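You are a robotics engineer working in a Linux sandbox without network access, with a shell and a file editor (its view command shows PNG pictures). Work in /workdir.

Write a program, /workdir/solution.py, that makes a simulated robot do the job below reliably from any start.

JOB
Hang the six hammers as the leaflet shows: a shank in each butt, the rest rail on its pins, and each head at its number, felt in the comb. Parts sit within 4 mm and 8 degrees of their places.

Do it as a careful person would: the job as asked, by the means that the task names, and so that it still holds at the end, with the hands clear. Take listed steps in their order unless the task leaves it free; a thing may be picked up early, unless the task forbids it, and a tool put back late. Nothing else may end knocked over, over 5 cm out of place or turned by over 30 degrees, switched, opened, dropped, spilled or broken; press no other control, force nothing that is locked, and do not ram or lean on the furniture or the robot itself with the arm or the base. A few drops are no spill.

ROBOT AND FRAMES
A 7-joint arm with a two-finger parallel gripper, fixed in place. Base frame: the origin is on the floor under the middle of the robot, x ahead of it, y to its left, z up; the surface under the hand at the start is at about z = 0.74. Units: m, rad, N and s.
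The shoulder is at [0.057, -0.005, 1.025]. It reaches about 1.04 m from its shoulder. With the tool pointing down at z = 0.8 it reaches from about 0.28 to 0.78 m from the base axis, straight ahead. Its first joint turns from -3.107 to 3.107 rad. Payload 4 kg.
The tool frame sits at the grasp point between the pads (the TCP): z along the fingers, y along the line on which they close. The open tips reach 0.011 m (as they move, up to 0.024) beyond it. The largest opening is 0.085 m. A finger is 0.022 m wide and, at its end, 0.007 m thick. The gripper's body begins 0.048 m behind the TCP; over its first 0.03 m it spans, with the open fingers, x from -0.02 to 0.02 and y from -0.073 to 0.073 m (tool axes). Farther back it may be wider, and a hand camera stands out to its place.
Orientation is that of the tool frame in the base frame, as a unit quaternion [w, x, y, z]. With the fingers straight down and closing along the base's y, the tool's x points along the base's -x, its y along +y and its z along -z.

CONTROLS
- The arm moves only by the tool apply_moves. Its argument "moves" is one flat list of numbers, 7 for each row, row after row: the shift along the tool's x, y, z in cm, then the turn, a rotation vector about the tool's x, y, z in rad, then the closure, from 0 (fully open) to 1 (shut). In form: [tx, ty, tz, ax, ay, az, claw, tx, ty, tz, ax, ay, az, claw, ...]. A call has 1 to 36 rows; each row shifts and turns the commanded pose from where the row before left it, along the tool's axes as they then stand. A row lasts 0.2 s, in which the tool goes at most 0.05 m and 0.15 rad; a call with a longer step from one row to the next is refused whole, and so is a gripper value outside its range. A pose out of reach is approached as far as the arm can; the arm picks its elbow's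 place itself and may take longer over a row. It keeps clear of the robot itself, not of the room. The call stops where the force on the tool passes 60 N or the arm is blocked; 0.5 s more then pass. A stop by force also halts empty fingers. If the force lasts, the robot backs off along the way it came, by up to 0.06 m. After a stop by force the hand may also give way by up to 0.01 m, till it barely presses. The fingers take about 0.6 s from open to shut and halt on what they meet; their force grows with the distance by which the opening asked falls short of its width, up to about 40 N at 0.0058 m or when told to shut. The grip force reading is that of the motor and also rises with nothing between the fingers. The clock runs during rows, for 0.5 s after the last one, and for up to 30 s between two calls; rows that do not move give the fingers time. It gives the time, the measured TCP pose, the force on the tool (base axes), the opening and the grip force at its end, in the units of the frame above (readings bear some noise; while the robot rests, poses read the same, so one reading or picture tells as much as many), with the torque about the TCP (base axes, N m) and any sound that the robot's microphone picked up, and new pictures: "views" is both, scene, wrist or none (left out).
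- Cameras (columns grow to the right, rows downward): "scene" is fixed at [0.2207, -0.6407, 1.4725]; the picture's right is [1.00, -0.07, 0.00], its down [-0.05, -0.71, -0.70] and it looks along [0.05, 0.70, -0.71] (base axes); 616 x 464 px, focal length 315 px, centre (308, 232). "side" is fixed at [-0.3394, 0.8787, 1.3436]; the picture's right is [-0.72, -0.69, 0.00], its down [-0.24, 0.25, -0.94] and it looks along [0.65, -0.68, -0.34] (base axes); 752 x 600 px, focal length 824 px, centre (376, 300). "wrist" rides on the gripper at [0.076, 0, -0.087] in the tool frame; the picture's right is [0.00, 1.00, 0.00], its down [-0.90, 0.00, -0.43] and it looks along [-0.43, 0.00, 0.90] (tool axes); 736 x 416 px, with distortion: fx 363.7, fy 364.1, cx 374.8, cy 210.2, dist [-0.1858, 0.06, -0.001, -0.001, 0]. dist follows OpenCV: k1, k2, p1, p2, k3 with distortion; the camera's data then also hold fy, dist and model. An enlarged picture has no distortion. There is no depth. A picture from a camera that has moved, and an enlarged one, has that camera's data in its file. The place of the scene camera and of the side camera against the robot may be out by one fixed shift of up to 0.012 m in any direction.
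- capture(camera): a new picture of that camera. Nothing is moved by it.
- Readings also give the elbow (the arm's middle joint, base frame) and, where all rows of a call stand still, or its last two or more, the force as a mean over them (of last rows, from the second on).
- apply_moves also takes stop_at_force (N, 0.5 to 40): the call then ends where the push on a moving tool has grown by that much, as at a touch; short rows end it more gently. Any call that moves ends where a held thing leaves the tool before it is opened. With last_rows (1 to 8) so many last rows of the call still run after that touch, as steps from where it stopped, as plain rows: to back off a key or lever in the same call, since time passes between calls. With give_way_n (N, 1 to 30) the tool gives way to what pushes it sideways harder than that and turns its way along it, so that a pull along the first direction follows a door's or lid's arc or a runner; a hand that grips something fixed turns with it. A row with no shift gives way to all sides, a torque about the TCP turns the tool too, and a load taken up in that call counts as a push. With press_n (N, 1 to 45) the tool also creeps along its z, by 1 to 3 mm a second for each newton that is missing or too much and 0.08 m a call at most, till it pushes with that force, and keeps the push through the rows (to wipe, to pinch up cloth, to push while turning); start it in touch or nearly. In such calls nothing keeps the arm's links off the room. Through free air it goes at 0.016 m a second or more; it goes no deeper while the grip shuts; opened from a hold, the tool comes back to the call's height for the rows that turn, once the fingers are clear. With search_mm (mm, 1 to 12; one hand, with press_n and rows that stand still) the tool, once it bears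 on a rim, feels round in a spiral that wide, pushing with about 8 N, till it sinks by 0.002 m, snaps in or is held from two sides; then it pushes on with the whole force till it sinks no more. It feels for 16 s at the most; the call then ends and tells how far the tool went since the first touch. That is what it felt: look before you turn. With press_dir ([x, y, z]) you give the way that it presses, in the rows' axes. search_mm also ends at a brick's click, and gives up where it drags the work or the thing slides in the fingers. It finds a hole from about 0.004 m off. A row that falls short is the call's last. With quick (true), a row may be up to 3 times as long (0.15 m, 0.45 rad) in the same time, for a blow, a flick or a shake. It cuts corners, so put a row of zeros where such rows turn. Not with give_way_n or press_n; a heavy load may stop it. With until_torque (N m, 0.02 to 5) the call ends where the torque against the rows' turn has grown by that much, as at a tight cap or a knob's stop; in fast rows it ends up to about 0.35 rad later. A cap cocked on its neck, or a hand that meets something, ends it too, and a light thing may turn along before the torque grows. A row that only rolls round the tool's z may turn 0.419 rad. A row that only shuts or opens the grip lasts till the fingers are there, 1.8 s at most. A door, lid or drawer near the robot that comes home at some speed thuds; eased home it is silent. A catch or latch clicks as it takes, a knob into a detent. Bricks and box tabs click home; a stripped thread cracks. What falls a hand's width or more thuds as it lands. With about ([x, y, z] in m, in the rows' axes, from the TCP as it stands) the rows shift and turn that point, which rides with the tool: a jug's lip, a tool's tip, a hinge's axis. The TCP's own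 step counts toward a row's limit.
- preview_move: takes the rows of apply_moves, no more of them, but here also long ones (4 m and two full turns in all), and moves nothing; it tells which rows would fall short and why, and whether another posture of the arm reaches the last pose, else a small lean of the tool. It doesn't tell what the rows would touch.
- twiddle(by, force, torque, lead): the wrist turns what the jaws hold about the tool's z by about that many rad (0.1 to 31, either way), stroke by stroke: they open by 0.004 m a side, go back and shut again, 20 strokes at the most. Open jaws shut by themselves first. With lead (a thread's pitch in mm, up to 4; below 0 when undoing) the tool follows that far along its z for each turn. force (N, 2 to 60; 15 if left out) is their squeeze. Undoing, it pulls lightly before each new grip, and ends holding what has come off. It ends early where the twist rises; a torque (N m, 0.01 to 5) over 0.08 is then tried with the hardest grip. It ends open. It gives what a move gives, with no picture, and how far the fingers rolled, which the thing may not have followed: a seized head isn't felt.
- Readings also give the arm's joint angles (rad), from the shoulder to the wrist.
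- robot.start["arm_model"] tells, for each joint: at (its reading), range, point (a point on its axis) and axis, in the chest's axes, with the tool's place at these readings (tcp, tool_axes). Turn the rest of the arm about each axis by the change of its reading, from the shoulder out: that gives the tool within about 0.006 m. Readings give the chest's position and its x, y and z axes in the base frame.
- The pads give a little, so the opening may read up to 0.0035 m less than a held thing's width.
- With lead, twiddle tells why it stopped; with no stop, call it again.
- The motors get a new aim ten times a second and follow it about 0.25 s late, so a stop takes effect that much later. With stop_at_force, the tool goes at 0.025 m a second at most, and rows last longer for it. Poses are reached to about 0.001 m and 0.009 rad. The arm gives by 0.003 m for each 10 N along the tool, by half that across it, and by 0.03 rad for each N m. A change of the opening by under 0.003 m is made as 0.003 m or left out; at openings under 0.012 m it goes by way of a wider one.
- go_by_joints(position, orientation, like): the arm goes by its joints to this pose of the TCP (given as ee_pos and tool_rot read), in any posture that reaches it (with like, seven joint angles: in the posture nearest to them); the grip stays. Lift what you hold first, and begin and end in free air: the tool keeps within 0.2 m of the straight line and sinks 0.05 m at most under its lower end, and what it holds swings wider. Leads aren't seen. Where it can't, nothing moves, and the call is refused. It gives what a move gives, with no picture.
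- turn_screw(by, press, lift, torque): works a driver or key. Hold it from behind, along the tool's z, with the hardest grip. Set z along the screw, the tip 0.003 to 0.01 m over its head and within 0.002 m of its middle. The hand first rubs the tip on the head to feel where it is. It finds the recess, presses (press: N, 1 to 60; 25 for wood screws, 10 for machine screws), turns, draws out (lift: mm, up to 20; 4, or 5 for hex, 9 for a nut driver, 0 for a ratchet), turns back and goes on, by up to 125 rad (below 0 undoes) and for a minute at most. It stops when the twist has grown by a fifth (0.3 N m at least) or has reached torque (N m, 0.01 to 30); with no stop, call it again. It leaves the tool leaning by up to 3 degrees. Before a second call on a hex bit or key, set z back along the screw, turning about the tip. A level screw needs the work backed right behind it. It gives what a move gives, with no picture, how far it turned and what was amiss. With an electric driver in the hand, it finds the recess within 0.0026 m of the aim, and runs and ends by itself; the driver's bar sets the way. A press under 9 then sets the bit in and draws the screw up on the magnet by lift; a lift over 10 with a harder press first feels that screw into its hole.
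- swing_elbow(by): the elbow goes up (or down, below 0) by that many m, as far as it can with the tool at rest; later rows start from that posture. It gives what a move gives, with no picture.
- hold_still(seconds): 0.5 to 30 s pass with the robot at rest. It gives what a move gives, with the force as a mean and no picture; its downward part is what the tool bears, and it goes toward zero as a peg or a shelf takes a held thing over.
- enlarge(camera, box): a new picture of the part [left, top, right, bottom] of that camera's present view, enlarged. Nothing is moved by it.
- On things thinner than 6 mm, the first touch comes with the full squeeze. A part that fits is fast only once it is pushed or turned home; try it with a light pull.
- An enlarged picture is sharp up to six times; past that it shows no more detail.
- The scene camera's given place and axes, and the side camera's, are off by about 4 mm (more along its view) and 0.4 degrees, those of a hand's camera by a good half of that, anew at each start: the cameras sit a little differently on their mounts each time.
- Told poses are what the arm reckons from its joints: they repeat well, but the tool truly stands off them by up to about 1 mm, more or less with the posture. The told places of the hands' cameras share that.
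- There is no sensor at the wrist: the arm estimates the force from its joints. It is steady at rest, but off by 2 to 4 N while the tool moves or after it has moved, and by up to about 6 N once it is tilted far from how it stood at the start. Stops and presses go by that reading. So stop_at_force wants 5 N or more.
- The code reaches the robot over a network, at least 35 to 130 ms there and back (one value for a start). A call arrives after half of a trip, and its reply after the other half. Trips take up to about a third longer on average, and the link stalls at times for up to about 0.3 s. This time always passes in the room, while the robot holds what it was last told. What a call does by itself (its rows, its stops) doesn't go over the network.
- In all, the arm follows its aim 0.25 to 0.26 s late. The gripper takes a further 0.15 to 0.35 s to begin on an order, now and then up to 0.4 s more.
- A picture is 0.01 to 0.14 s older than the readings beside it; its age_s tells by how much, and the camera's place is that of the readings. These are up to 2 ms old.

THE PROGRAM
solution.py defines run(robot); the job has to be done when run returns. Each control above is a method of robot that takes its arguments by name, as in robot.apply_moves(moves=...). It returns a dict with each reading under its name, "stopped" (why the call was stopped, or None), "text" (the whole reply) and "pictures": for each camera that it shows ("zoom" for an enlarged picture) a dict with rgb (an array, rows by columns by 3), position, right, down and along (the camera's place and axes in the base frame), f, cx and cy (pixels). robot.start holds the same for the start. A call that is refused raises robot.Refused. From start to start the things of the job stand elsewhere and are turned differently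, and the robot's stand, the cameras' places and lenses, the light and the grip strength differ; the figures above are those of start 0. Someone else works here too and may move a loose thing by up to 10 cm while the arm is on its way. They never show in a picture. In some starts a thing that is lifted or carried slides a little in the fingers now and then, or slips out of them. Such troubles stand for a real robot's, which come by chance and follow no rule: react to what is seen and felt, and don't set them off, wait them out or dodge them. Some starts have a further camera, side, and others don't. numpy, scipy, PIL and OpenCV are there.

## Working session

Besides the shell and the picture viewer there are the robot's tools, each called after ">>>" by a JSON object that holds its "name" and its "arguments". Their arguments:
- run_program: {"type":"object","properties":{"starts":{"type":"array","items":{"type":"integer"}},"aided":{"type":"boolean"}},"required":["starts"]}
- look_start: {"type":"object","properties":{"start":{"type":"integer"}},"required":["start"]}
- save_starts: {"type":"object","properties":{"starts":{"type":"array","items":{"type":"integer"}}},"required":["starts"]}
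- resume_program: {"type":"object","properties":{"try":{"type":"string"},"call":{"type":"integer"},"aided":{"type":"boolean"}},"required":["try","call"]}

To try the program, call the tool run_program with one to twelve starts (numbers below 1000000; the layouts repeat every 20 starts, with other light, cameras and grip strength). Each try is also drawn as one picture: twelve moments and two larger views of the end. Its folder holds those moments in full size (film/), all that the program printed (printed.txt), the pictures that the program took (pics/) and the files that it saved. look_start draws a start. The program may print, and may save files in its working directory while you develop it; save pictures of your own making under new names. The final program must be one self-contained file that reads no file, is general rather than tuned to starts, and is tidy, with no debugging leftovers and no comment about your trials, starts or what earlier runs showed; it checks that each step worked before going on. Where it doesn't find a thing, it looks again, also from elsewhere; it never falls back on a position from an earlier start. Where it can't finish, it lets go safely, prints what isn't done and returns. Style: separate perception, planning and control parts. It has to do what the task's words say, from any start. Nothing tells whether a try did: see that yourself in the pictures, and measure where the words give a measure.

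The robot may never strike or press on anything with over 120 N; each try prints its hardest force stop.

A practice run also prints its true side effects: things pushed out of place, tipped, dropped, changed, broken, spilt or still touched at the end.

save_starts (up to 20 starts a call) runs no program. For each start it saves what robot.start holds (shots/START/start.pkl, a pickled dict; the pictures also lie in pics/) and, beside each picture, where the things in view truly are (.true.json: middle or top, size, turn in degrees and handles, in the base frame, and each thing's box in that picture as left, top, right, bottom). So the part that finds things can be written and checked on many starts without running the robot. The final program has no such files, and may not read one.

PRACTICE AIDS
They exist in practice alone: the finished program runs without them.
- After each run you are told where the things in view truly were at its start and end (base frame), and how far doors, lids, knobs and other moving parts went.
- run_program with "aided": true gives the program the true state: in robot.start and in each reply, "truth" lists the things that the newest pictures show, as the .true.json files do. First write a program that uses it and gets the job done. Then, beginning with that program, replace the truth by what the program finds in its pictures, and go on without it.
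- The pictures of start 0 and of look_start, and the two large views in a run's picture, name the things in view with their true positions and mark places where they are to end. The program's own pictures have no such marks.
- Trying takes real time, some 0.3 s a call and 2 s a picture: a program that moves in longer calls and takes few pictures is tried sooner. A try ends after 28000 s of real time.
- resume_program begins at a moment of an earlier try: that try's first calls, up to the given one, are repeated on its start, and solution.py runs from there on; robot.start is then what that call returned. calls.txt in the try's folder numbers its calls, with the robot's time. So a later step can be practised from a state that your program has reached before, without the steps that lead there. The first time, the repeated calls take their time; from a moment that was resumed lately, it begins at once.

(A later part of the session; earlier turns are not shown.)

View /tmp/a.png

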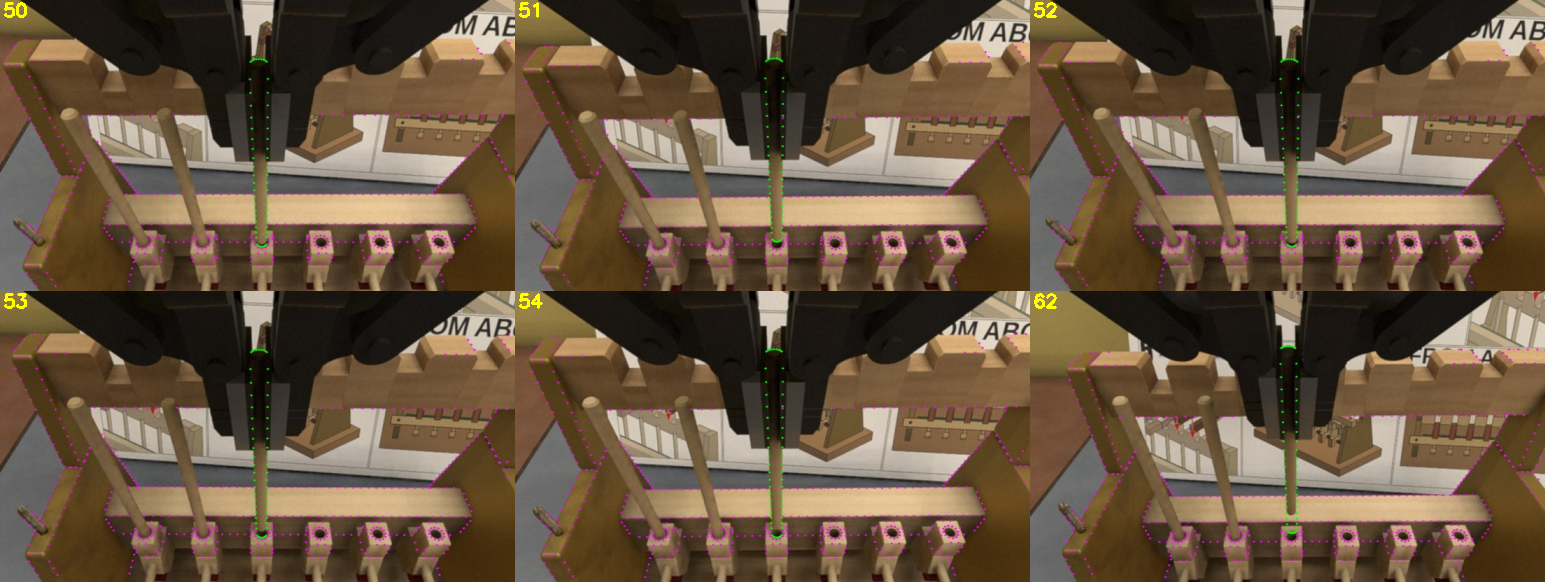

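```bash
cd /workdir; ls; ls dev; wc -l src/*; cat dev/build.sh; cat src/a_model.py
```

```text
__pycache__
dev
pics
runs
shots
solution.py
src
src_v17
start0
ba.py
base.py
build.sh
col.py
e1.py
e2.py
e3.py
e4.py
e5.py
e6.py
e7.py
e8.py
ff.py
fj.py
fr.py
lib.py
mkres.py
mont.py
om.py
ortho.py
rep.py
slides.py
stats.py
t1.py
t10.py
t11.py
t12.py
t13.py
t2.py
t3.py
t4.py
t5.py
t6.py
t7.py
t8.py
t9.py
vm.py
wf.py
x_drop.py
x_elbow.py
x_resume.py
  397 src/a_model.py
  359 src/b_vision.py
  225 src/c_bench.py
  373 src/d_plan.py
  170 src/e_control.py
  466 src/f_job.py
  107 src/z_debug.py
 2097 total
#!/bin/bash
cd /workdir
if [ "$1" = final ]; then cat src/[a-y]_*.py > solution.py; else cat src/[a-z]_*.py > solution.py; fi
python -m py_compile solution.py && wc -l solution.py
"""Hang six piano hammers on their jig: the shanks, the rest rail, then the heads by number.

The parts of the program, in order: geometry, models of the things, perception (the models'
edges are fitted to wrist pictures), planning (grips and waypoints), control, and the job.
Lengths are in mm and angles in rad; a pose is a 4 x 4 matrix.
"""
import collections
import contextlib
import functools
import itertools

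import cv2
import numpy as np
from scipy.ndimage import gaussian_filter1d
from scipy.optimize import linear_sum_assignment
from scipy.spatial import ConvexHull
from scipy.spatial.transform import Rotation

# ======================================================================================
# Geometry
# ======================================================================================

X, Y, Z = np.eye(3)
ORIGIN = np.zeros(3)
DEGREE = np.pi / 180


def pose(offset=ORIGIN, rotvec=ORIGIN):
    matrix = np.eye(4)
    matrix[:3, :3] = Rotation.from_rotvec(rotvec).as_matrix()
    matrix[:3, 3] = offset
    return matrix


def shift(x=0.0, y=0.0, z=0.0):
    matrix = np.eye(4)
    matrix[:3, 3] = x, y, z
    return matrix


def turn(axis, angle, about=ORIGIN):
    return pose(about, np.multiply(axis, angle)) @ shift(*np.negative(about))


def inverse(matrix):
    return np.linalg.inv(matrix)


def mapped(matrix, points):
    return np.asarray(points, float) @ matrix[:3, :3].T + matrix[:3, 3]


def rotvec_of(matrix):
    return Rotation.from_matrix(matrix[:3, :3]).as_rotvec()


def length(vector):
    return np.linalg.norm(vector, axis=-1)


def unit(vector):
    return vector / np.maximum(length(vector), 1e-9)[..., None]


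def wrapped(angle):
    return (angle + np.pi) % (2 * np.pi) - np.pi


def heading_of(vector):
    return np.arctan2(vector[1], vector[0])


def angle_between(a, b):
    return np.arccos(np.clip(unit(a) @ unit(b), -1, 1))


def ramp(value, low, high):
    return np.clip((value - low) / (high - low), 0, 1)


# ======================================================================================
# Models. The x axis of jig, rack, heads and rail runs along the row from hammer 1 to 6;
# y points to the felt side. Jig, rack and stand have their origins on the table.
# ======================================================================================

TABLE_Z, WORK_RADIUS = 740.0, 850.0
SLOT_X = 32.0 * (np.arange(6) - 2.5)
BORE_Y, BORE_MOUTH_Z, BORE_FLOOR_Z = -5.0, 90.0, 73.5
PIN_X, PIN_Y, PIN_TOP_Z, CHEEK_TOP_Z = 115.0, -20.75, 138.0, 118.0
SHANK_LENGTH, SHANK_RADIUS = 105.0, 2.75
STAND_HOLES = [(x, y) for y in (-24.0, 24.0) for x in (-40.0, 0.0, 40.0)]
STAND_TOP_Z, STAND_FLOOR_Z = 30.6, 10.0
RACK_PEG_Y, RACK_HEAD_Z = -22.5, 40.2
TAIL_HALF, TAIL_END_Y, FELT_Y, FELT_TIP_Y, HUNG_HEAD_Z = 5.2, -12.0, 20.0, 65.0, 177.0
FELT_PROFILE = [(28.5, 0.77), (36.5, 0.935), (41.5, 0.98), (46.5, 0.95), (54.5, 0.745),
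                (61.5, 0.39), (FELT_TIP_Y, 0)]
HEAD_MIDDLE_Y = (TAIL_END_Y + FELT_TIP_Y) / 2
RAIL_HALF_LENGTH, RAIL_HALF, RAIL_WIDTH, RAIL_MIDDLE_Y = 127.9, 8.0, 19.7, 1.9
PAD_LENGTH, PAD_HALF_WIDTH, PAD_THICKNESS, FULL_OPENING = 35.0, 11.0, 6.56, 85.2


class Shape:
    """A rigid model: points on its edges, the convex solids that fill it, coloured spots."""

    def __init__(self, spacing):
        self.spacing = spacing
        self.edges = np.zeros((0, 8))  # point, tangent, radius (of a rod's outline), weight
        self.solids = np.zeros((0, 14, 4))  # bounding planes, normals outward
        self.colour = "pale"  # of the solids that are added next
        self.blocks = []  # (colour, corners) of each solid
        self.spots = []  # (colour, height, points in plan) while it stands on the table
        self.core = []  # (colour, points) that show their colour however it lies
        self.spine = np.eye(4)  # a frame at its middle, with x along its length

    def _add(self, points, tangents, radius, weight=None):
        weight = weight or min(1.0, np.sqrt(4 / len(points)))
        rest = np.tile([radius, weight], (len(points), 1))
        rows = np.hstack([points, np.broadcast_to(tangents, points.shape), rest])
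        self.edges = np.vstack([self.edges, rows])

    def line(self, start, end, radius=0.0, weight=None):
        along = np.subtract(end, start, dtype=float)
        count = max(2, int(length(along) / self.spacing))
        parts = np.arange(1, count + 1) / (count + 1)
        self._add(start + np.outer(parts, along), unit(along), radius, weight)

    def path(self, corners):
        for start, end in zip(corners, corners[1:]):
            self.line(start, end)

    def loop(self, corners):
        self.path(corners + corners[:1])

    def ring(self, centre, radius, degrees=range(0, 360, 30), weight=None):
        angles = np.array(degrees) * DEGREE
        outward = np.column_stack([np.cos(angles), np.sin(angles), 0 * angles])
        self._add(centre + radius * outward, np.cross(Z, outward), 0.0, weight)

    def solid(self, corners):
        planes = np.unique(ConvexHull(np.array(corners, float)).equations.round(5), axis=0)
        padded = np.resize(planes, self.solids.shape[1:])
        self.solids = np.concatenate([self.solids, padded[None]])
        self.blocks.append((self.colour, corners))

    def prism(self, x_range, profile):
        """A convex profile in (y, z), drawn out along x."""
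        near, far = ([(x, y, z) for y, z in profile] for x in x_range)
        self.solid(near + far)
        self.loop(near)
        self.loop(far)
        for start, end in zip(near, far):
            self.line(start, end)

    def box(self, x_range, y_range, z_range):
        (y0, y1), (z0, z1) = y_range, z_range
        self.prism(x_range, [(y0, z0), (y1, z0), (y1, z1), (y0, z1)])

    def rod(self, x, y, z_range, radius):
        for side in (-radius, radius):
            self.line((x, y, z_range[0]), (x, y, z_range[1]), side)
        angles = np.arange(8) * np.pi / 4
        self.solid([(x + radius * np.cos(a), y + radius * np.sin(a), z)
                    for a in angles for z in z_range])

    def comb(self, half_length, y_range, z_range, floors):
        """A bar with a notch for each head."""
        (y0, y1), (z0, z1) = y_range, z_range
        ends = np.r_[-half_length, np.add.outer(SLOT_X, [-7.15, 7.15]).ravel(), half_length]
        for left, right in ends.reshape(-1, 2):
            self.solid(lattice((left, right), y_range, z_range))
            self.loop([(left, y0, z1), (right, y0, z1), (right, y1, z1), (left, y1, z1)])
        for x, floor in zip(SLOT_X, floors):
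            self.solid(lattice((x - 8, x + 8), y_range, (z0, floor)))
        for y in y_range:
            self.line((-half_length, y, z0), (half_length, y, z0))

    def paint(self, colour, z, xs, ys):
        self.spots.append((colour, z, lattice(xs, ys)))

    def dye(self, colour, *points):
        self.core.append((colour, np.vstack(points)))

    def surround(self, half_x, half_y):
        """The table that shows all round a thing that stands by itself."""
        self.paint("table", 0, np.linspace(-half_x, half_x, 9), (-half_y, half_y))
        self.paint("table", 0, (-half_x, half_x), np.linspace(-half_y, half_y, 7)[1:-1])


def both(half, centre=0.0):
    return centre - half, centre + half


def lattice(*coordinates):
    return np.array(list(itertools.product(*map(np.atleast_1d, coordinates))), float)


def jig_shape():
    shape = Shape(5.0)
    shape.box(both(139.7), both(74.7), (0, 23.2))
    for side in (-1, 1):
        cheek = both(4.5, side * PIN_X)
        shape.prism(cheek, [(-54.7, 23.2), (64.3, 23.2), (46.7, 117.9), (-31.9, 117.9)])
        shape.prism(cheek, [(18.1, 117.9), (46.7, 117.9), (46.7, 174.9), (28.8, 174.9)])
        shape.rod(side * PIN_X, PIN_Y, (CHEEK_TOP_Z, PIN_TOP_Z - 3), 2.0)
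    shape.box(both(110.5), (11.2, 32.9), (60, 81.9))
    shape.comb(110.5, (30.15, 45.25), (147.7, 175.9), 160.9 + 1.58 * np.arange(6))
    for x in SLOT_X:
        shape.box(both(6.0, x), (-11.9, 2.1), (75.3, 90.2))
        shape.ring((x, BORE_Y, 90.1), 4.0)
        shape.box(both(4.8, x), (-44.5, -36.1), (55, 76.0))
    shape.paint("pale", 23, np.linspace(-130, 130, 9), np.linspace(-66, 66, 5))
    shape.paint("pale", 82, np.linspace(-100, 100, 7), (22,))
    shape.paint("pale", 165, np.linspace(-104, 104, 14), (38,))
    shape.surround(155, 90)
    return shape


def stand_shape():
    shape = Shape(4.0)
    shape.colour = "dark"
    shape.box(both(59.8), both(44.8), (0, STAND_TOP_Z))
    shape.paint("dark", STAND_TOP_Z, np.linspace(-53, 53, 6), np.linspace(-38, 38, 5))
    shape.surround(78, 63)
    return shape


def rack_shape():
    shape = Shape(4.0)
    shape.comb(98.8, (12.3, 27.4), (19.0, 39.3), [24.0] * 6)
    for x in SLOT_X:
        shape.rod(x, RACK_PEG_Y, (19.0, RACK_HEAD_Z + 1.5), SHANK_RADIUS)
    shape.colour = "dark"
    shape.box(both(104.4), both(46.85), (0, 19.0))
    shape.paint("dark", 19, np.linspace(-96, 96, 13), (-41, -28, -15))
    shape.paint("pale", 39, np.linspace(-96, 96, 7), (16, 23))
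    shape.surround(120, 62)
    return shape


def shank_shape():
    """The origin is at the middle of the lower end; z runs along the shank."""
    shape = Shape(3.0)
    shape.rod(0, 0, (0.8, SHANK_LENGTH - 0.8), SHANK_RADIUS)
    shape.ring((0, 0, 0.8), SHANK_RADIUS)
    shape.ring((0, 0, SHANK_LENGTH - 0.8), SHANK_RADIUS)
    shape.dye("pale", lattice(0, 0, np.linspace(2, SHANK_LENGTH - 2, 15)))
    shape.spine = shift(z=SHANK_LENGTH / 2) @ turn(X, np.pi / 2) @ turn(Z, np.pi / 2)
    return shape


def held_shank_shape():
    """A shank as the camera, on its -y side, sees it in the fingers: its ends count the most."""
    shape = Shape(5.0)
    shape.rod(0, 0, (0.8, SHANK_LENGTH - 0.8), SHANK_RADIUS)
    shape.ring((0, 0, 0.8), SHANK_RADIUS, range(210, 331, 15), 1.0)
    shape.ring((0, 0, SHANK_LENGTH - 0.8), SHANK_RADIUS, range(30, 151, 15), 1.0)
    return shape


def felt_half(number):
    """Half the thickness of a head's felt; head 1 is the thickest."""
    return 16 - 1.6 * (number - 1)


def head_shape(number):
    """The origin is on the bore's axis, half way through the tail."""
    shape, half = Shape(2.0), felt_half(number)
    shape.colour = "dark"
    shape.box(both(TAIL_HALF), (TAIL_END_Y, FELT_Y), both(TAIL_HALF))
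    shape.colour = "white"
    upper = np.array([(FELT_Y, max(5.4, 0.39 * half))] + [(y, z * half) for y, z in FELT_PROFILE])
    felt = np.vstack([upper, upper[-2::-1] * (1, -1)])
    core = (felt[2:-2] - (FELT_Y, 0)) * (0.767, 0.6) + (FELT_Y, 0)
    for side in (-1, 1):
        shape.path([(side * 5.25, y, z) for y, z in felt])
        shape.path([(side * 5.05, y, z) for y, z in core])
    shape.solid([(x, y, side * z) for x in both(5.25) for side in (-1, 1)
                 for y, z in upper[[0, 1, 3, 5, 6, 7]]])
    shape.dye("white", [(0, y, z) for y, z in (felt[1:-1] - (FELT_Y, 0)) * (0.92, 0.85) + (FELT_Y, 0)])
    shape.dye("dark", lattice(0, np.linspace(TAIL_END_Y + 2, FELT_Y - 2, 5), 0))
    shape.spine = shift(y=HEAD_MIDDLE_Y) @ turn(Z, np.pi / 2)
    return shape


def held_head_shape(number):
    """A head as the wrist camera sees it in the fingers: the edges across it count the most."""
    shape = head_shape(number)
    for y, z in ((TAIL_END_Y, -TAIL_HALF), (TAIL_END_Y, TAIL_HALF), (FELT_Y, TAIL_HALF)):
        shape.line((-TAIL_HALF, y, z), (TAIL_HALF, y, z), weight=1.5)
    return shape


def rail_shape():
    """The origin is at the middle of the wood; the holes run along z."""
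    shape = Shape(4.0)
    shape.box(both(RAIL_HALF_LENGTH), both(7.9), both(RAIL_HALF))
    shape.colour = "green"
    shape.box(both(103.3), (7.9, 11.75), both(6.8))
    for x, z in itertools.product(both(PIN_X), both(RAIL_HALF)):
        shape.ring((x, 0, z), 2.25)
    shape.paint("pale", 12, np.linspace(-122, 122, 25), (-2, 2))
    shape.paint("table", 8, (-150, -144, -138, 138, 144, 150), (-3, 3))
    shape.surround(140, 30)
    shape.dye("pale", lattice(np.linspace(-124, 124, 9), -4, both(5)))
    shape.dye("green", lattice(np.linspace(-100, 100, 6), 10.3, both(5)))
    return shape


def fingertip_depth(opening):
    """How far the fingertips reach beyond the tool's origin."""
    return np.sqrt(57.15 ** 2 - (opening / 2 - 5.2) ** 2) - 33


def pads_shape(opening):
    """The edges of the finger pads that the wrist camera sees, in the tool frame."""
    shape = Shape(2.0)
    tip, x = fingertip_depth(opening) - 1, PAD_HALF_WIDTH
    for side in (-1, 1):
        inner, seam, outer = side * (opening / 2 + np.array([0, 1.58, PAD_THICKNESS]))
        for edge_x, y in ((-x, inner), (x, inner), (x, seam), (x, outer)):
            shape.line((edge_x, y, tip - PAD_LENGTH), (edge_x, y, tip))
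        shape.line((-x, inner, tip), (x, inner, tip))
        shape.line((x, inner, tip), (x, outer, tip))
        shape.line((x, seam, tip - PAD_LENGTH), (x, outer, tip - PAD_LENGTH))
    return shape


@functools.lru_cache(maxsize=None)
def gripper_shape(opening):
    """Fingers, linkage and palm in the tool frame."""
    shape = Shape(4.0)
    tip, inner = fingertip_depth(opening), opening / 2
    for side in (-1, 1):
        finger = [(inner, tip), (inner + 9, tip), (inner + 14, tip - 5), (inner + 14, tip - 42),
                  (inner, tip - 42)]
        link = [(inner + 2, tip - 42), (inner + 19, tip - 40), (inner + 29, tip - 48),
                (max(68, inner + 31), -68), (60, -90), (min(inner + 2, 12), -70)]
        shape.prism(both(PAD_HALF_WIDTH), [(side * y, z) for y, z in finger])
        shape.prism(both(20), [(side * y, z) for y, z in link])
    shape.box(both(20), both(38), (-78, -48))
    return shape


def wrist_shape():
    """What stands behind the palm, the camera included, in the tool frame."""
    shape = Shape(10.0)
    shape.box(both(40), both(40), (-150, -72))
    shape.box((-62, -40), both(22), (-125, -80))
    shape.box((58, 98), both(18), (-120, -76))
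    shape.box(both(50), both(50), (-350, -150))
    return shape


class Thing:
    """A shape at a pose, which is kept relative to whatever carries the thing."""

    def __init__(self, name, shape, local=None, carrier=None):
        self.name, self.shape, self.carrier = name, shape, carrier
        self.local = np.eye(4) if local is None else local

    @property
    def pose(self):
        return self.local if self.carrier is None else self.carrier.pose @ self.local

    @pose.setter
    def pose(self, value):
        self.local = value if self.carrier is None else inverse(self.carrier.pose) @ value

    def hand_to(self, carrier):
        current = self.pose
        self.carrier = carrier
        self.pose = current

    def at(self, where):
        return Thing(self.name, self.shape, where)

    def points(self):
        return mapped(self.pose, self.shape.edges[:, :3])

    def distance_to(self, points):
        """A lower bound of each point's distance from the thing; negative inside."""
        planes = self.shape.solids
        local = mapped(inverse(self.pose), points)
        heights = np.tensordot(local, planes[..., :3], (1, 2)) + planes[..., 3]
        return heights.max(2).min(1)

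    def hides(self, points, eye):
        """Which of the points cannot be seen from the eye for this thing."""
        planes, to_local = self.shape.solids, inverse(self.pose)
        local = mapped(to_local, points)
        height = np.tensordot(local, planes[..., :3], (1, 2)) + planes[..., 3] + 0.25
        rise = np.tensordot(mapped(to_local, eye) - local, planes[..., :3], (1, 2))
        crossing = -height / np.where(np.abs(rise) < 1e-9, 1e-9, rise)
        enter = np.where(rise <= -1e-9, crossing, 0).max(2, initial=0)
        leave = np.where(rise > -1e-9, crossing, 1).min(2, initial=1)
        return (enter < leave).any(1)
```

```bash
cd /workdir; cat src/b_vision.py
```

```text
# ======================================================================================
# Perception
# ======================================================================================

class View:
    """A picture with its camera's pose and lens, and the things that may block the sight."""

    def __init__(self, picture, camera, blockers=(), slack=0.0):
        self.image = cv2.GaussianBlur(picture["rgb"].astype(np.float32), (0, 0), 0.8)
        self.size = np.array(self.image.shape[1::-1])
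        self.camera, self.slack = camera, slack  # slack: how far the camera's pose may be out
        self.focal = np.array([picture["f"], picture.get("fy", picture["f"])])
        self.centre = np.array([picture["cx"], picture["cy"]]) - 0.5
        self.distortion = picture.get("dist")
        self.blockers = list(blockers)

    @property
    def eye(self):
        return self.camera[:3, 3]

    def project(self, points):
        local = mapped(inverse(self.camera), points)
        flat = local[..., :2] / np.maximum(local[..., 2:], 1e-3)
        if self.distortion is not None:
            k1, k2, p1, p2, k3 = self.distortion
            r2 = np.minimum((flat ** 2).sum(-1, keepdims=True), 3.0)
            radial = 1 + r2 * (k1 + r2 * (k2 + r2 * k3)) + 2 * (flat @ (p2, p1))[..., None]
            flat = flat * radial + r2 * (p2, p1)
        return flat * self.focal + self.centre

    def shows(self, points, scenery=()):
        pixels = self.project(points)
        shown = ((pixels > 5) & (pixels < self.size - 6)).all(1)
        for thing in [*self.blockers, *scenery]:
            if shown.any() and len(thing.shape.solids):
                shown[shown] = ~thing.hides(points[shown], self.eye)
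        return shown

    def sample(self, pixels, image=None):
        """The picture at a two-dimensional array of pixel positions."""
        pixels = pixels.astype(np.float32)
        source = self.image if image is None else image
        return cv2.remap(source, pixels[..., 0], pixels[..., 1], cv2.INTER_CUBIC,
                         borderMode=cv2.BORDER_REPLICATE)


def told_camera(picture):
    axes = np.column_stack([picture["right"], picture["down"], picture["along"]])
    return pose(1000 * np.array(picture["position"]), Rotation.from_matrix(axes).as_rotvec())


# ---- Fitting a model's edges to pictures ---------------------------------------------

class Outline:
    """The visible edge points of some things in one view."""

    def __init__(self, things, view, scenery):
        edges = np.vstack([thing.shape.edges for thing in things])
        points = np.vstack([thing.points() for thing in things])
        tangents = np.vstack([thing.shape.edges[:, 3:6] @ thing.pose[:3, :3].T
                              for thing in things])
        normals = np.cross(tangents, unit(points - view.eye))
        points = points + unit(normals) * edges[:, 6:7]
        shown = length(normals) > 0.25
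        shown[shown] = view.shows(points[shown], [*things, *scenery])
        self.view, self.points, self.weights = view, points[shown], edges[shown, 7]
        self.normals = unit(normals[shown])
        self.pixels = view.project(self.points)
        self.across = view.project(self.points + self.normals) - self.pixels
        self.along = unit(view.project(self.points + tangents[shown]) - self.pixels)
        self.scale = length(self.across)

    def contrast(self, offsets):
        """At these offsets across each edge: the relative change of colour per pixel, and
        how nearly that change runs straight across."""
        track = self.pixels[:, None] + self.across[:, None] * offsets[:, None]
        back, middle, ahead = (self.view.sample(track + k * self.along[:, None])
                               for k in (-2, 0, 2))
        colour = (back + middle + ahead) / 3
        across = length(np.gradient(colour, offsets, axis=1)) / self.scale[:, None]
        lengthwise = length(ahead - back) / 4
        return across / (length(colour) + 50), ramp(lengthwise / (across + 1e-6), 0.6, 0.25)


class EdgeEvidence:
    """Where the pictures show edges near the model's, and how a small motion shifts those."""

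    def __init__(self, outlines, frame, leeway):
        points = mapped(inverse(frame), np.vstack([o.points for o in outlines]))
        normals = np.vstack([o.normals for o in outlines]) @ frame[:3, :3]
        self.weights = np.concatenate([o.weights for o in outlines])
        self.pixel = 1 / np.concatenate([o.scale for o in outlines])
        self.slack = np.concatenate([np.full(len(o.points), o.view.slack) for o in outlines])
        self.jacobian = np.hstack([normals, np.cross(points, normals)])
        self.travel = np.percentile(length(self.jacobian * leeway), 90)
        fine, coarse = np.percentile(self.pixel, (25, 75))
        span = 1.2 * self.travel + max(1.5, 4 * coarse)
        self.offsets = np.linspace(-span, span, int(min(4 * span / fine, 300)))
        self.step = self.offsets[1] - self.offsets[0]
        contrast, straight = np.hstack([o.contrast(self.offsets) for o in outlines
                                        if len(o.points)])
        before, after = np.roll(contrast, 1, 1), np.roll(contrast, -1, 1)
        is_peak = (contrast > before) & (contrast >= after)
        is_peak[:, [0, -1]] = False
        self.peaks = contrast * is_peak * straight
        self.strength = self.peaks ** 2 / (self.peaks ** 2 + 0.03 ** 2)
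        curve = np.minimum(before - 2 * contrast + after, -1e-9)
        self.places = self.offsets + is_peak * self.step * (before - after) / (2 * curve)

    def support(self, motions):
        """For each motion, about how many edge points it lays on edges of the picture."""
        blur = max(self.travel / 12, np.median(self.pixel)) / self.step
        presence = np.minimum(2.5 * blur * gaussian_filter1d(self.strength, blur), 1)
        index = np.rint((motions @ self.jacobian.T - self.offsets[0]) / self.step).astype(int)
        rows = np.arange(len(presence))
        return presence[rows, index.clip(0, len(self.offsets) - 1)] @ self.weights

    def nearest(self, motion, band):
        """For each point the offset of its edge from the moved model, and its strength."""
        rows = np.arange(len(self.peaks))[:, None]
        expected = (self.jacobian @ motion)[:, None]
        half = int(2.5 * np.percentile(band, 75) / self.step) + 2
        near = np.rint((expected - self.offsets[0]) / self.step).astype(int)
        near = (near + np.arange(-half, half + 1)).clip(0, len(self.offsets) - 1)
        miss = self.places[rows, near] - expected
        merit = np.sqrt(self.peaks[rows, near]) * np.exp(-0.5 * (miss / band[:, None]) ** 2)
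        choice = merit.argmax(1)[:, None]
        return miss[rows, choice][:, 0], self.strength[rows, near[rows, choice]][:, 0]

    def refine(self, motion, so_far, doubt, tolerance):
        """Robust least squares on the nearest edges, held back by the doubt.

        Returns the motion and the weight of the edge points that it fits.
        """
        noise = np.hypot(tolerance + self.slack, 0.5 * self.pixel)
        for band in (4.0, 3.0, 2.0, 1.5, 1.5):
            miss, strength = self.nearest(motion, band * noise)
            weights = self.weights * strength / ((1 + (miss / (band * noise)) ** 2) * noise) ** 2
            normal = self.jacobian.T @ (self.jacobian * weights[:, None]) + np.diag(doubt ** -2.0)
            pull = self.jacobian.T @ (weights * miss) - (so_far + motion) / doubt ** 2
            motion = motion + np.linalg.solve(normal, pull)
        return motion, self.weights @ (strength * np.exp(-0.25 * (miss / noise) ** 2))


def fit(things, views, scenery, doubt, axes=None, tolerance=0.25):
    """Fit things that move as one to the views.

    doubt holds the standard deviations of three shifts and three turns in the frame `axes`, or
    else in that of the first thing. Returns the first thing's fitted pose and the share of the
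    visible model edges that the pictures bear out.
    """
    doubt, start = np.asarray(doubt, float), things[0].pose if axes is None else axes
    others = [thing for thing in scenery if thing not in things]
    scatter = np.random.default_rng(0).uniform(-1, 1, (4000, 6))
    total, frame, share = np.zeros(6), start, 0.0

    def strain(motion):
        return 0.5 * (((total + motion) / doubt) ** 2).sum(-1)

    for spread in (2.0, 0.8, 0.0):
        placed = [thing.at(frame @ inverse(start) @ thing.pose) for thing in things]
        outlines = [Outline(placed, view, others) for view in views]
        if sum(len(outline.points) for outline in outlines) < 12:
            return things[0].pose, 0.0
        evidence = EdgeEvidence(outlines, frame, spread * doubt)
        seeds = [np.zeros(6)]
        if spread:
            motions = scatter * spread * doubt
            seeds += list(motions[np.argsort(strain(motions) - evidence.support(motions))[:8]])
        refined = [evidence.refine(seed, total, doubt, tolerance) for seed in seeds]
        motion, fitted = max(refined, key=lambda result: result[1] - strain(result[0]))
        total, share = total + motion, fitted / evidence.weights.sum()
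        frame = start @ pose(total[:3], total[3:])
    return frame @ inverse(start) @ things[0].pose, float(share)


# ---- Finding things by colour --------------------------------------------------------

def tones(image):
    """Warmth, greenness and lightness, on a logarithmic scale."""
    red, green, blue = np.moveaxis(np.log(np.maximum(image, 0) + 6), -1, 0)
    return np.stack([red - blue, green - (red + blue) / 2, (red + green + blue) / 3], -1)


def table_tone(view):
    """The table is the coolest large surface in a wide view."""
    values = tones(view.image).reshape(-1, 3)
    values = values[values[:, 2] > np.percentile(values[:, 2], 30)]
    return np.median(values[values[:, 0] < np.percentile(values[:, 0], 20)], axis=0)


def colour_maps(view, table):
    """For each colour of the models, how well each pixel matches it, from 0 to 1."""
    warmth, green, light = np.moveaxis(tones(view.image) - table, -1, 0)
    cool = ramp(np.abs(warmth), 0.2, 0.08)
    if (cool > 0.9).mean() > 0.05:
        light = light - np.median(light[cool > 0.9])
    warm = ramp(warmth, 0.15, 0.28)
    maps = {
        "table": cool * ramp(light, 0.45, 0.3),
        "pale": warm * ramp(green, 0.01, 0.035) * ramp(light, -0.9, -0.4),
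        "dark": warm * ramp(green, 0.0, -0.025),
        "white": ramp(warmth, 0.35, 0.25) * ramp(light, 0.2, 0.4),
        "green": ramp(green - 0.3 * warmth, 0.08, 0.2),
    }
    return {name: values.astype(np.float32) for name, values in maps.items()}


def likely_places(shape, view, table, count, cell=5.0):
    """Poses on the table at which the shape's coloured spots match the view, with their
    scores (1 at the most), the best first."""
    xs, ys = np.arange(-100, 1150, cell), np.arange(-850, 850, cell)
    plan = np.stack(np.meshgrid(xs, ys, indexing="ij"), -1)
    maps, margin, layers = colour_maps(view, table), 40, []
    for colour, z, spots in shape.spots:
        points = np.dstack([plan, np.full(plan.shape[:2], TABLE_Z + z)])
        shown = view.shows(points.reshape(-1, 3)).reshape(plan.shape[:2])
        match = (2 * view.sample(view.project(points), maps[colour]).clip(0, 1) - 1) * shown
        layers.append((cv2.GaussianBlur(match, (0, 0), 0.8), spots))
    rows, columns = len(xs) - 2 * margin, len(ys) - 2 * margin
    yaws = np.arange(0, 360, 4) * DEGREE
    scores = np.zeros((len(yaws), rows, columns), np.float32)
    for score, yaw in zip(scores, yaws):
        for match, spots in layers:
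            for i, j in np.rint(spots @ turn(Z, yaw)[:2, :2].T / cell).astype(int) + margin:
                score += match[i:i + rows, j:j + columns]
    best = scores.max(0) / sum(len(spots) for _, spots in layers)
    best_yaw, places = scores.argmax(0), []
    for _ in range(count):
        i, j = np.unravel_index(best.argmax(), best.shape)
        place = pose((xs[i + margin], ys[j + margin], TABLE_Z), Z * yaws[best_yaw[i, j]])
        places.append((place, float(best[i, j])))
        best[max(i - 12, 0):i + 13, max(j - 12, 0):j + 13] = -np.inf
    return places


def unexplained(match, view, colour, scenery):
    """A colour's map, left undecided on known things and on patches larger than any part."""
    known = np.zeros(match.shape, np.uint8)
    for thing in scenery:
        for corners in (corners for tint, corners in thing.shape.blocks if tint == colour):
            pixels = view.project(mapped(thing.pose, corners))
            if np.abs(pixels).max() < 5000:
                cv2.fillConvexPoly(known, cv2.convexHull(pixels.astype(np.int32)), 1)
    match = np.where(cv2.dilate(known, np.ones((7, 7))), np.minimum(match, 0.3), match)
    merged = cv2.morphologyEx((match > 0.5).astype(np.uint8), cv2.MORPH_CLOSE, np.ones((4, 4)))
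    _, labels, figures, _ = cv2.connectedComponentsWithStats(merged)
    areas = figures[:, cv2.CC_STAT_AREA] * ((view.eye[2] - TABLE_Z) / view.focal[0]) ** 2
    match = np.where(areas[labels] > 90 ** 2, np.minimum(match, 0.3), match)
    match[[0, -1]] = match[:, [0, -1]] = 0
    return cv2.GaussianBlur(match, (0, 0), 1.0)


class ColourEvidence:
    """Where several views show the colours of a part that may lie anyhow."""

    def __init__(self, shape, views, table, scenery):
        self.shape, self.views = shape, views
        self.core = [(colour, mapped(inverse(shape.spine), points)) for colour, points in shape.core]
        maps = [colour_maps(view, table) for view in views]
        self.maps = {colour: [unexplained(layers[colour], view, colour, scenery)
                              for view, layers in zip(views, maps)] for colour, _ in self.core}

    def match(self, colour, points):
        return np.mean([view.sample(view.project(points), layer)
                        for view, layer in zip(self.views, self.maps[colour])], 0)

    def score(self, middles, rotations):
        """How well the colours match at each of many poses of the part's spine, from 0 to 1."""
        total = 0
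        for colour, points in self.core:
            placed = points @ np.swapaxes(rotations, 1, 2) + middles[:, None]
            total += (self.match(colour, placed) * (placed[..., 2] > TABLE_Z)).mean(1)
        return total / len(self.core)

    def score_at(self, where):
        spine = where @ self.shape.spine
        return self.score(spine[None, :3, 3], spine[None, :3, :3])[0]

    def likely_poses(self, near, count):
        """Poses within a hand's span of a point, found by climbing from matching spots."""
        random = np.random.default_rng(0)
        colour, marks = self.core[0]
        spots = random.uniform((-240, -240, 0), (240, 240, 1), (700, 700, 3))
        spots[..., 2] = 200 * spots[..., 2] ** 2.5
        spots += (*near[:2], TABLE_Z + 2)
        match = self.match(colour, spots) * (length(spots[..., :2]) < WORK_RADIUS)
        spots = spots.reshape(-1, 3)[np.argsort(-match.ravel())[:6000]]
        spots = spots[np.sort(np.unique(np.rint(spots / 15), axis=0, return_index=True)[1])[:160]]

        def rotations(angles):
            return Rotation.from_euler("ZYX", angles.reshape(-1, 3)).as_matrix()

        angles = random.uniform(-1, 1, (len(spots), 150, 3)) ** (1, 3, 1) * (3.2, 1.6, 3.2)
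        anchors = rotations(angles) @ random.choice(marks, angles.size // 3)[..., None]
        states = np.dstack([spots[:, None] - anchors.reshape(angles.shape), angles])
        swing = 2.5 / marks[:, 0].max()
        for spread in (3, 2, 2, 1.5, 1, 1, 0.7, 0.5, 0.4, 0.3):
            scores = self.score(states[..., :3].reshape(-1, 3), rotations(states[..., 3:]))
            scores = scores.reshape(len(spots), -1)
            best = states[np.arange(len(spots)), scores.argmax(1)]
            steps = random.normal(size=(len(spots), 40, 6)) * (5, 1.5, 2, swing, swing, 0.3)
            steps[..., :3] = steps[..., :3] @ np.swapaxes(rotations(best[:, 3:]), 1, 2)
            states = best[:, None] + spread * steps * np.linspace(0, 1, 40)[:, None]
        found, centres = [], np.array([points.mean(0) for _, points in self.core])
        for state in best[np.argsort(-scores.max(1))]:
            spine = pose(state[:3], Rotation.from_euler("ZYX", state[3:]).as_rotvec())
            if all(length(mapped(spine - other, centres)).max() > 20 for other in found):
                found.append(spine)
        return [spine @ inverse(self.shape.spine) for spine in found[:count]]


# ---- Reading the heads' numbers ------------------------------------------------------

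def glyph(ink):
    """The ink of one digit, cropped, brought to a common size and to unit contrast."""
    ys, xs = np.nonzero(ink > (ink.max() + np.median(ink)) / 2)
    if len(ys) == 0:
        return np.zeros(16 * 24)
    crop = ink[ys.min():ys.max() + 1, xs.min():xs.max() + 1].astype(np.float32)
    small = cv2.GaussianBlur(cv2.resize(crop, (16, 24), interpolation=cv2.INTER_AREA), (0, 0), 1)
    return unit((small - small.mean()).ravel())


def drawn_digit(number):
    sheet = np.zeros((120, 100), np.uint8)
    cv2.putText(sheet, str(number), (15, 95), cv2.FONT_HERSHEY_SIMPLEX, 3, 255, 13)
    if number == 1:
        cv2.line(sheet, (30, 95), (66, 95), 255, 11)
    return glyph(sheet)


def read_numbers(view, head_poses):
    """The number on each head's tail, and the likeness of the least clear one to its digit."""
    xs, ys = np.meshgrid(np.linspace(-4.4, 4.4, 36), np.linspace(15, -4, 76))
    patch = np.dstack([xs, ys, np.full(xs.shape, TAIL_HALF)])
    seen = [glyph(view.sample(view.project(mapped(where, patch)))[..., 2]) for where in head_poses]
    likeness = np.array(seen) @ np.array([drawn_digit(number) for number in range(1, 7)]).T
    rows, columns = linear_sum_assignment(-likeness)
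    return [int(column) + 1 for column in columns], likeness[rows, columns].min()



def number_side_up(views, where, scenery):
    """Of a head's pose and its mirror image, the one whose z side bears the white number."""
    xs, ys = np.meshgrid(np.linspace(-3, 3, 14), np.linspace(-2, 14, 36))
    patch = np.dstack([xs, ys, np.full(xs.shape, TAIL_HALF)])

    def evidence(face):
        points, total = mapped(face, patch), 0.0
        for view in views:
            facing = unit(view.eye - face[:3, 3]) @ face[:3, 2]
            if facing > 0.2 and view.shows(points.reshape(-1, 3), scenery).mean() > 0.9:
                low, high = np.percentile(view.sample(view.project(points))[..., 2], (35, 95))
                total += facing * np.clip(high / (low + 5) - 1.5, -0.5, 0.5)
        return total

    return max(where, where @ turn(Y, np.pi), key=evidence)
```

```bash
cd /workdir; cat src/c_bench.py
```

```text
# ---- What is known of the things on the table ----------------------------------------

STANDING_DOUBT = np.array([3, 3, 1.2, 0.004, 0.004, 0.015])
SPOTTED_DOUBT = np.array([7, 7, 1.5, 0.004, 0.004, 0.05])
CAMERA_DOUBT = np.array([9, 9, 9, 0.007, 0.007, 0.007])
GOOD_FIT, SURE_FIT = 0.42, 0.5

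# How a part may shift in the fingers: slides (mm), swings (degrees), the doubt of a swing, and
# how much lower it may then hang (mm).
Play = collections.namedtuple("Play", "slides swings swing_doubt sag")
SHANK_PLAY = Play((0, 7, 14, 21, 28), (0,), 0.018, 20)
SLANTED_SHANK_PLAY = Play((0, 5), range(0, 41, 8), 0.06, 20)
HEAD_PLAY = Play((0, 6), range(0, 57, 8), 0.06, 58)
RAIL_PLAY = Play((0, 5), range(0, 21, 4), 0.03, 45)


class Part(Thing):
    """A thing that belongs on the jig."""

    def __init__(self, name, shape, play, local=None, carrier=None, held_shape=None):
        super().__init__(name, shape, local, carrier)
        self.play, self.free_shape, self.held_shape = play, shape, held_shape or shape
        self.seat = None  # its pose on the jig, in the jig's frame
        self.source = Thing("spot", None, self.local, carrier)  # where it was last picked up

    @property
    def spine(self):
        return self.pose @ self.free_shape.spine

    def hand_to(self, carrier, held=False):
        super().hand_to(carrier)
        self.shape = self.held_shape if held else self.free_shape


class Bench:
    """The things of the job and their poses, kept up to date from pictures."""

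    def __init__(self):
        self.jig = Thing("jig", jig_shape())
        self.stand = Thing("shank stand", stand_shape())
        self.rack = Thing("head rack", rack_shape())
        self.rail = Part("the rail", rail_shape(), RAIL_PLAY)
        self.shanks = [Part("shank", shank_shape(), SHANK_PLAY, shift(x, y, STAND_FLOOR_Z),
                            self.stand, held_shank_shape()) for x, y in STAND_HOLES]
        self.heads = [Part("head", head_shape(3), HEAD_PLAY, shift(x, RACK_PEG_Y, RACK_HEAD_Z),
                           self.rack) for x in SLOT_X]
        self.rail.seat = shift(0, PIN_Y, CHEEK_TOP_Z + RAIL_HALF)
        self.holders = [self.jig, self.stand, self.rack]
        self.everything = [*self.holders, self.rail, *self.shanks, *self.heads]
        self.missing = {*self.holders, self.rail}
        self.table = None

    def scenery(self):
        """The things whose places are known."""
        return [thing for thing in self.everything
                if thing not in self.missing and thing.carrier not in self.missing]

    def besides(self, part):
        return [thing for thing in self.scenery() if thing is not part]

    def load_of(self, thing):
        return [part for part in self.everything if part.carrier is thing]

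    def fit_standing(self, thing, view, doubt):
        """Fit a thing that stands on the table; a stand or rack is known by its load, too."""
        things = [thing] if thing is self.jig else [thing, *self.load_of(thing)]
        return fit(things, [view], self.scenery() + self.load_of(thing), doubt)

    def track(self, thing, view, least=GOOD_FIT):
        """Refine the pose of a thing that stands on the table; False if it is not there."""
        where, share = self.fit_standing(thing, view, STANDING_DOUBT)
        if share >= least:
            thing.pose = where
        return share >= least

    def guesses(self, thing, view):
        """Poses at which a wide view may show a thing that stands on the table, the best first."""
        if self.table is None:
            self.table = table_tone(view)
        fits, lift = [], shift(z=RAIL_HALF * (thing is self.rail))
        for place, score in likely_places(thing.shape, view, self.table, 3):
            for flip in (0, np.pi) if score > 0.45 else ():
                thing.pose = place @ turn(Z, flip) @ lift
                fits.append(self.fit_standing(thing, view, SPOTTED_DOUBT))
        fits.sort(key=lambda result: -result[1])
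        return [where for where, share in fits[:2] if share > 0.33]

    def register(self, view):
        """Correct the pose of a fixed camera by the jig; False if that does not show."""
        jig = self.jig
        seen, share = fit([jig], [view], self.scenery(), CAMERA_DOUBT, jig.pose @ shift(z=50))
        view.camera = jig.pose @ inverse(seen) @ view.camera
        return share >= GOOD_FIT

    def measure(self, part, views, doubt, about=ORIGIN):
        """Refine the pose of a part that has a little play; False if it is not there."""
        where, share = fit([part], views, self.scenery(), doubt, part.pose @ shift(*about), 0.15)
        if share >= 0.25:
            part.pose = where
        return share >= GOOD_FIT + 0.04

    def measure_hold(self, part, views):
        """Find how a part sits in the fingers, where its weight may have shifted it."""
        pads, scenery, play = part.carrier.pose @ shift(z=9), self.besides(part), part.play
        across, middle = pads[:3, 1], pads[:3, 3]
        down = unit(across * across[2] - Z)
        swing_axis = across * np.sign(np.cross(Z, part.spine[:3, 3] - middle) @ across)
        fits = []
        for slide, swing in itertools.product(play.slides, play.swings):
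            moved = shift(*slide * down) @ turn(swing_axis, swing * DEGREE, middle)
            shifted = part.at(moved @ part.pose)
            if not fits or shifted.distance_to([middle])[0] < 8:
                doubt = (0.8, 0.25, 2.5, 0.005, play.swing_doubt, 0.005)
                where, share = fit([shifted], views, scenery, doubt, moved @ pads, 0.15)
                fits.append((share - 0.08 * bool(fits), where))
        doubt = (0.3, 0.25, 0.4, 0.005, 0.3 * play.swing_doubt, 0.005)
        where, share = fit([part], views, scenery, doubt, pads, 0.15)
        share, part.pose = max([(share + 0.03, where), *fits], key=lambda result: result[0])
        return share

    def rests(self, part, where):
        """Whether a part at this pose would touch the table or a known thing."""
        points = part.at(where).points()
        gaps = [thing.distance_to(points).min() for thing in self.besides(part)]
        return min(points[:, 2].min() - TABLE_Z, *gaps) < 5

    def fit_loose(self, part, guess, views, colours):
        """Fit a loose part near a guess, whatever side is up: its pose, and a score of it."""
        spine, scenery = part.shape.spine, self.besides(part)
        swing = 8 / np.ptp(part.shape.edges[:, :3], axis=0).max()
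        fits = []
        for roll in np.arange(1 if part in self.shanks else 8) * np.pi / 4:
            frame = guess @ spine @ turn(X, roll)
            fits.append(fit([part.at(frame @ inverse(spine))], views, scenery,
                            (4, 2.5, 2.5, 0.22, swing, swing), frame))
        where, share = max(fits, key=lambda result: result[1] + 0.3 * colours.score_at(result[0]))
        return where, share * (colours.score_at(where) > 0.2 and self.rests(part, where))

    def loose_guesses(self, part, views, near, known):
        """Poses at which wide views may show a loose part, the best first: known ones, and
        others near a point."""
        colours = ColourEvidence(part.shape, views, self.table, self.besides(part))
        guesses = known + colours.likely_poses(near, 60 if part in self.shanks else 6)
        fits = [self.fit_loose(part, guess, views, colours) for guess in guesses]
        fits = [(where, share) for where, share in fits if share > 0.36]
        fits.sort(key=lambda result: length(result[0][:2, 3] - near[:2]) / 1500 - result[1])
        return [where for where, _ in fits[:3]]

    def pin_down(self, part, views):
        """Measure a loose part in close views, right side up; False if it is not there."""
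        colours = ColourEvidence(part.shape, views, self.table, self.besides(part))
        where, share = self.fit_loose(part, part.pose, views, colours)
        if part in self.heads:
            where = number_side_up(views, where, self.besides(part))
        elif where[2, 2] < 0:
            where = where @ turn(Y, np.pi, part.shape.spine[:3, 3])
        if part is self.rail and abs(where[2, 0]) < 0.025:
            roll = np.rint(heading_of(where[2, [2, 1]]) / (np.pi / 2)) * np.pi / 2
            where = pose(where[:3, 3], Z * heading_of(where[:3, 0])) @ turn(X, roll)
        height = part.at(where).points()[:, 2].min() - TABLE_Z
        part.pose = shift(z=-height * (height < 4)) @ where
        return share >= SURE_FIT

    def room_in(self, view, part):
        """A test: does the view show bare table round these points of the part, and nothing
        unknown under these points of the hand?"""
        table = colour_maps(view, self.table)["table"]
        around = 25 * np.array([ORIGIN, X, -X, Y, -Y])

        def look_under(points):
            points = points * (1, 1, 0) + TABLE_Z * Z
            bare = view.sample(view.project(points[None]), table)[0] > 0.5
            bare |= part.hides(points, view.eye) | (part.distance_to(points) < 15)
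            return bare, view.shows(points, self.besides(part))

        def test(part_points, hand_points):
            bare, shown = look_under((part_points[::5, None] + around).reshape(-1, 3))
            if (bare & shown).mean() < 0.98:
                return False
            bare, shown = look_under(hand_points[hand_points[:, 2] < TABLE_Z + 100][::5])
            return (bare | ~shown).mean() > 0.9

        return test

    def number_shanks(self):
        """Give the shanks their butts, the nearest to the robot first."""
        self.shanks.sort(key=lambda shank: length(shank.pose[:2, 3]))
        for number, (shank, x) in enumerate(zip(self.shanks, SLOT_X), 1):
            shank.name, shank.seat = f"shank {number}", shift(x, BORE_Y, BORE_FLOOR_Z)

    def number_heads(self, view):
        """Read the numbers and sort the heads by them; False if they cannot be read."""
        numbers, likeness = read_numbers(view, [head.pose for head in self.heads])
        if likeness < 0.4:
            return False
        for head, number in zip(self.heads, numbers):
            head.name, head.seat = f"head {number}", shift(SLOT_X[number - 1], BORE_Y, HUNG_HEAD_Z)
            head.shape = head.free_shape = head_shape(number)
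            head.held_shape = held_head_shape(number)
        self.heads.sort(key=lambda head: head.name)
        return True

    def face_rail(self, view):
        """Settle which side of the lying rail bears the green cloth; False if neither shows it."""
        green, scores = colour_maps(view, self.table)["green"], []
        xs, ys = np.meshgrid(np.linspace(-95, 95, 40), np.linspace(7, 15, 9))
        strip = np.dstack([xs, ys, np.full(xs.shape, 5.0)])
        options = [self.rail.pose @ turn(Z, flip) for flip in (0, np.pi)]
        for where in options:
            scores.append(view.sample(view.project(mapped(where, strip)), green).max(0).mean())
        self.rail.pose = options[int(np.argmax(scores))]
        return max(scores) > 0.3 + min(scores) and self.track(self.rail, view)

    def seat(self, part, lift=0.0):
        return self.jig.pose @ shift(z=lift) @ part.seat

    def is_home(self, part):
        """Whether a part was last seen at its place on the jig."""
        seat = self.seat(part) @ part.free_shape.spine
        offset = part.spine[:3, 3] - seat[:3, 3]
        tilt = max(angle_between(part.spine[:3, 0], seat[:3, 0]), angle_between(part.pose[:3, 2], Z))
        return (part not in self.missing and length(offset) < 4 and abs(offset[2]) < 3
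                and tilt < 6 * DEGREE)
```

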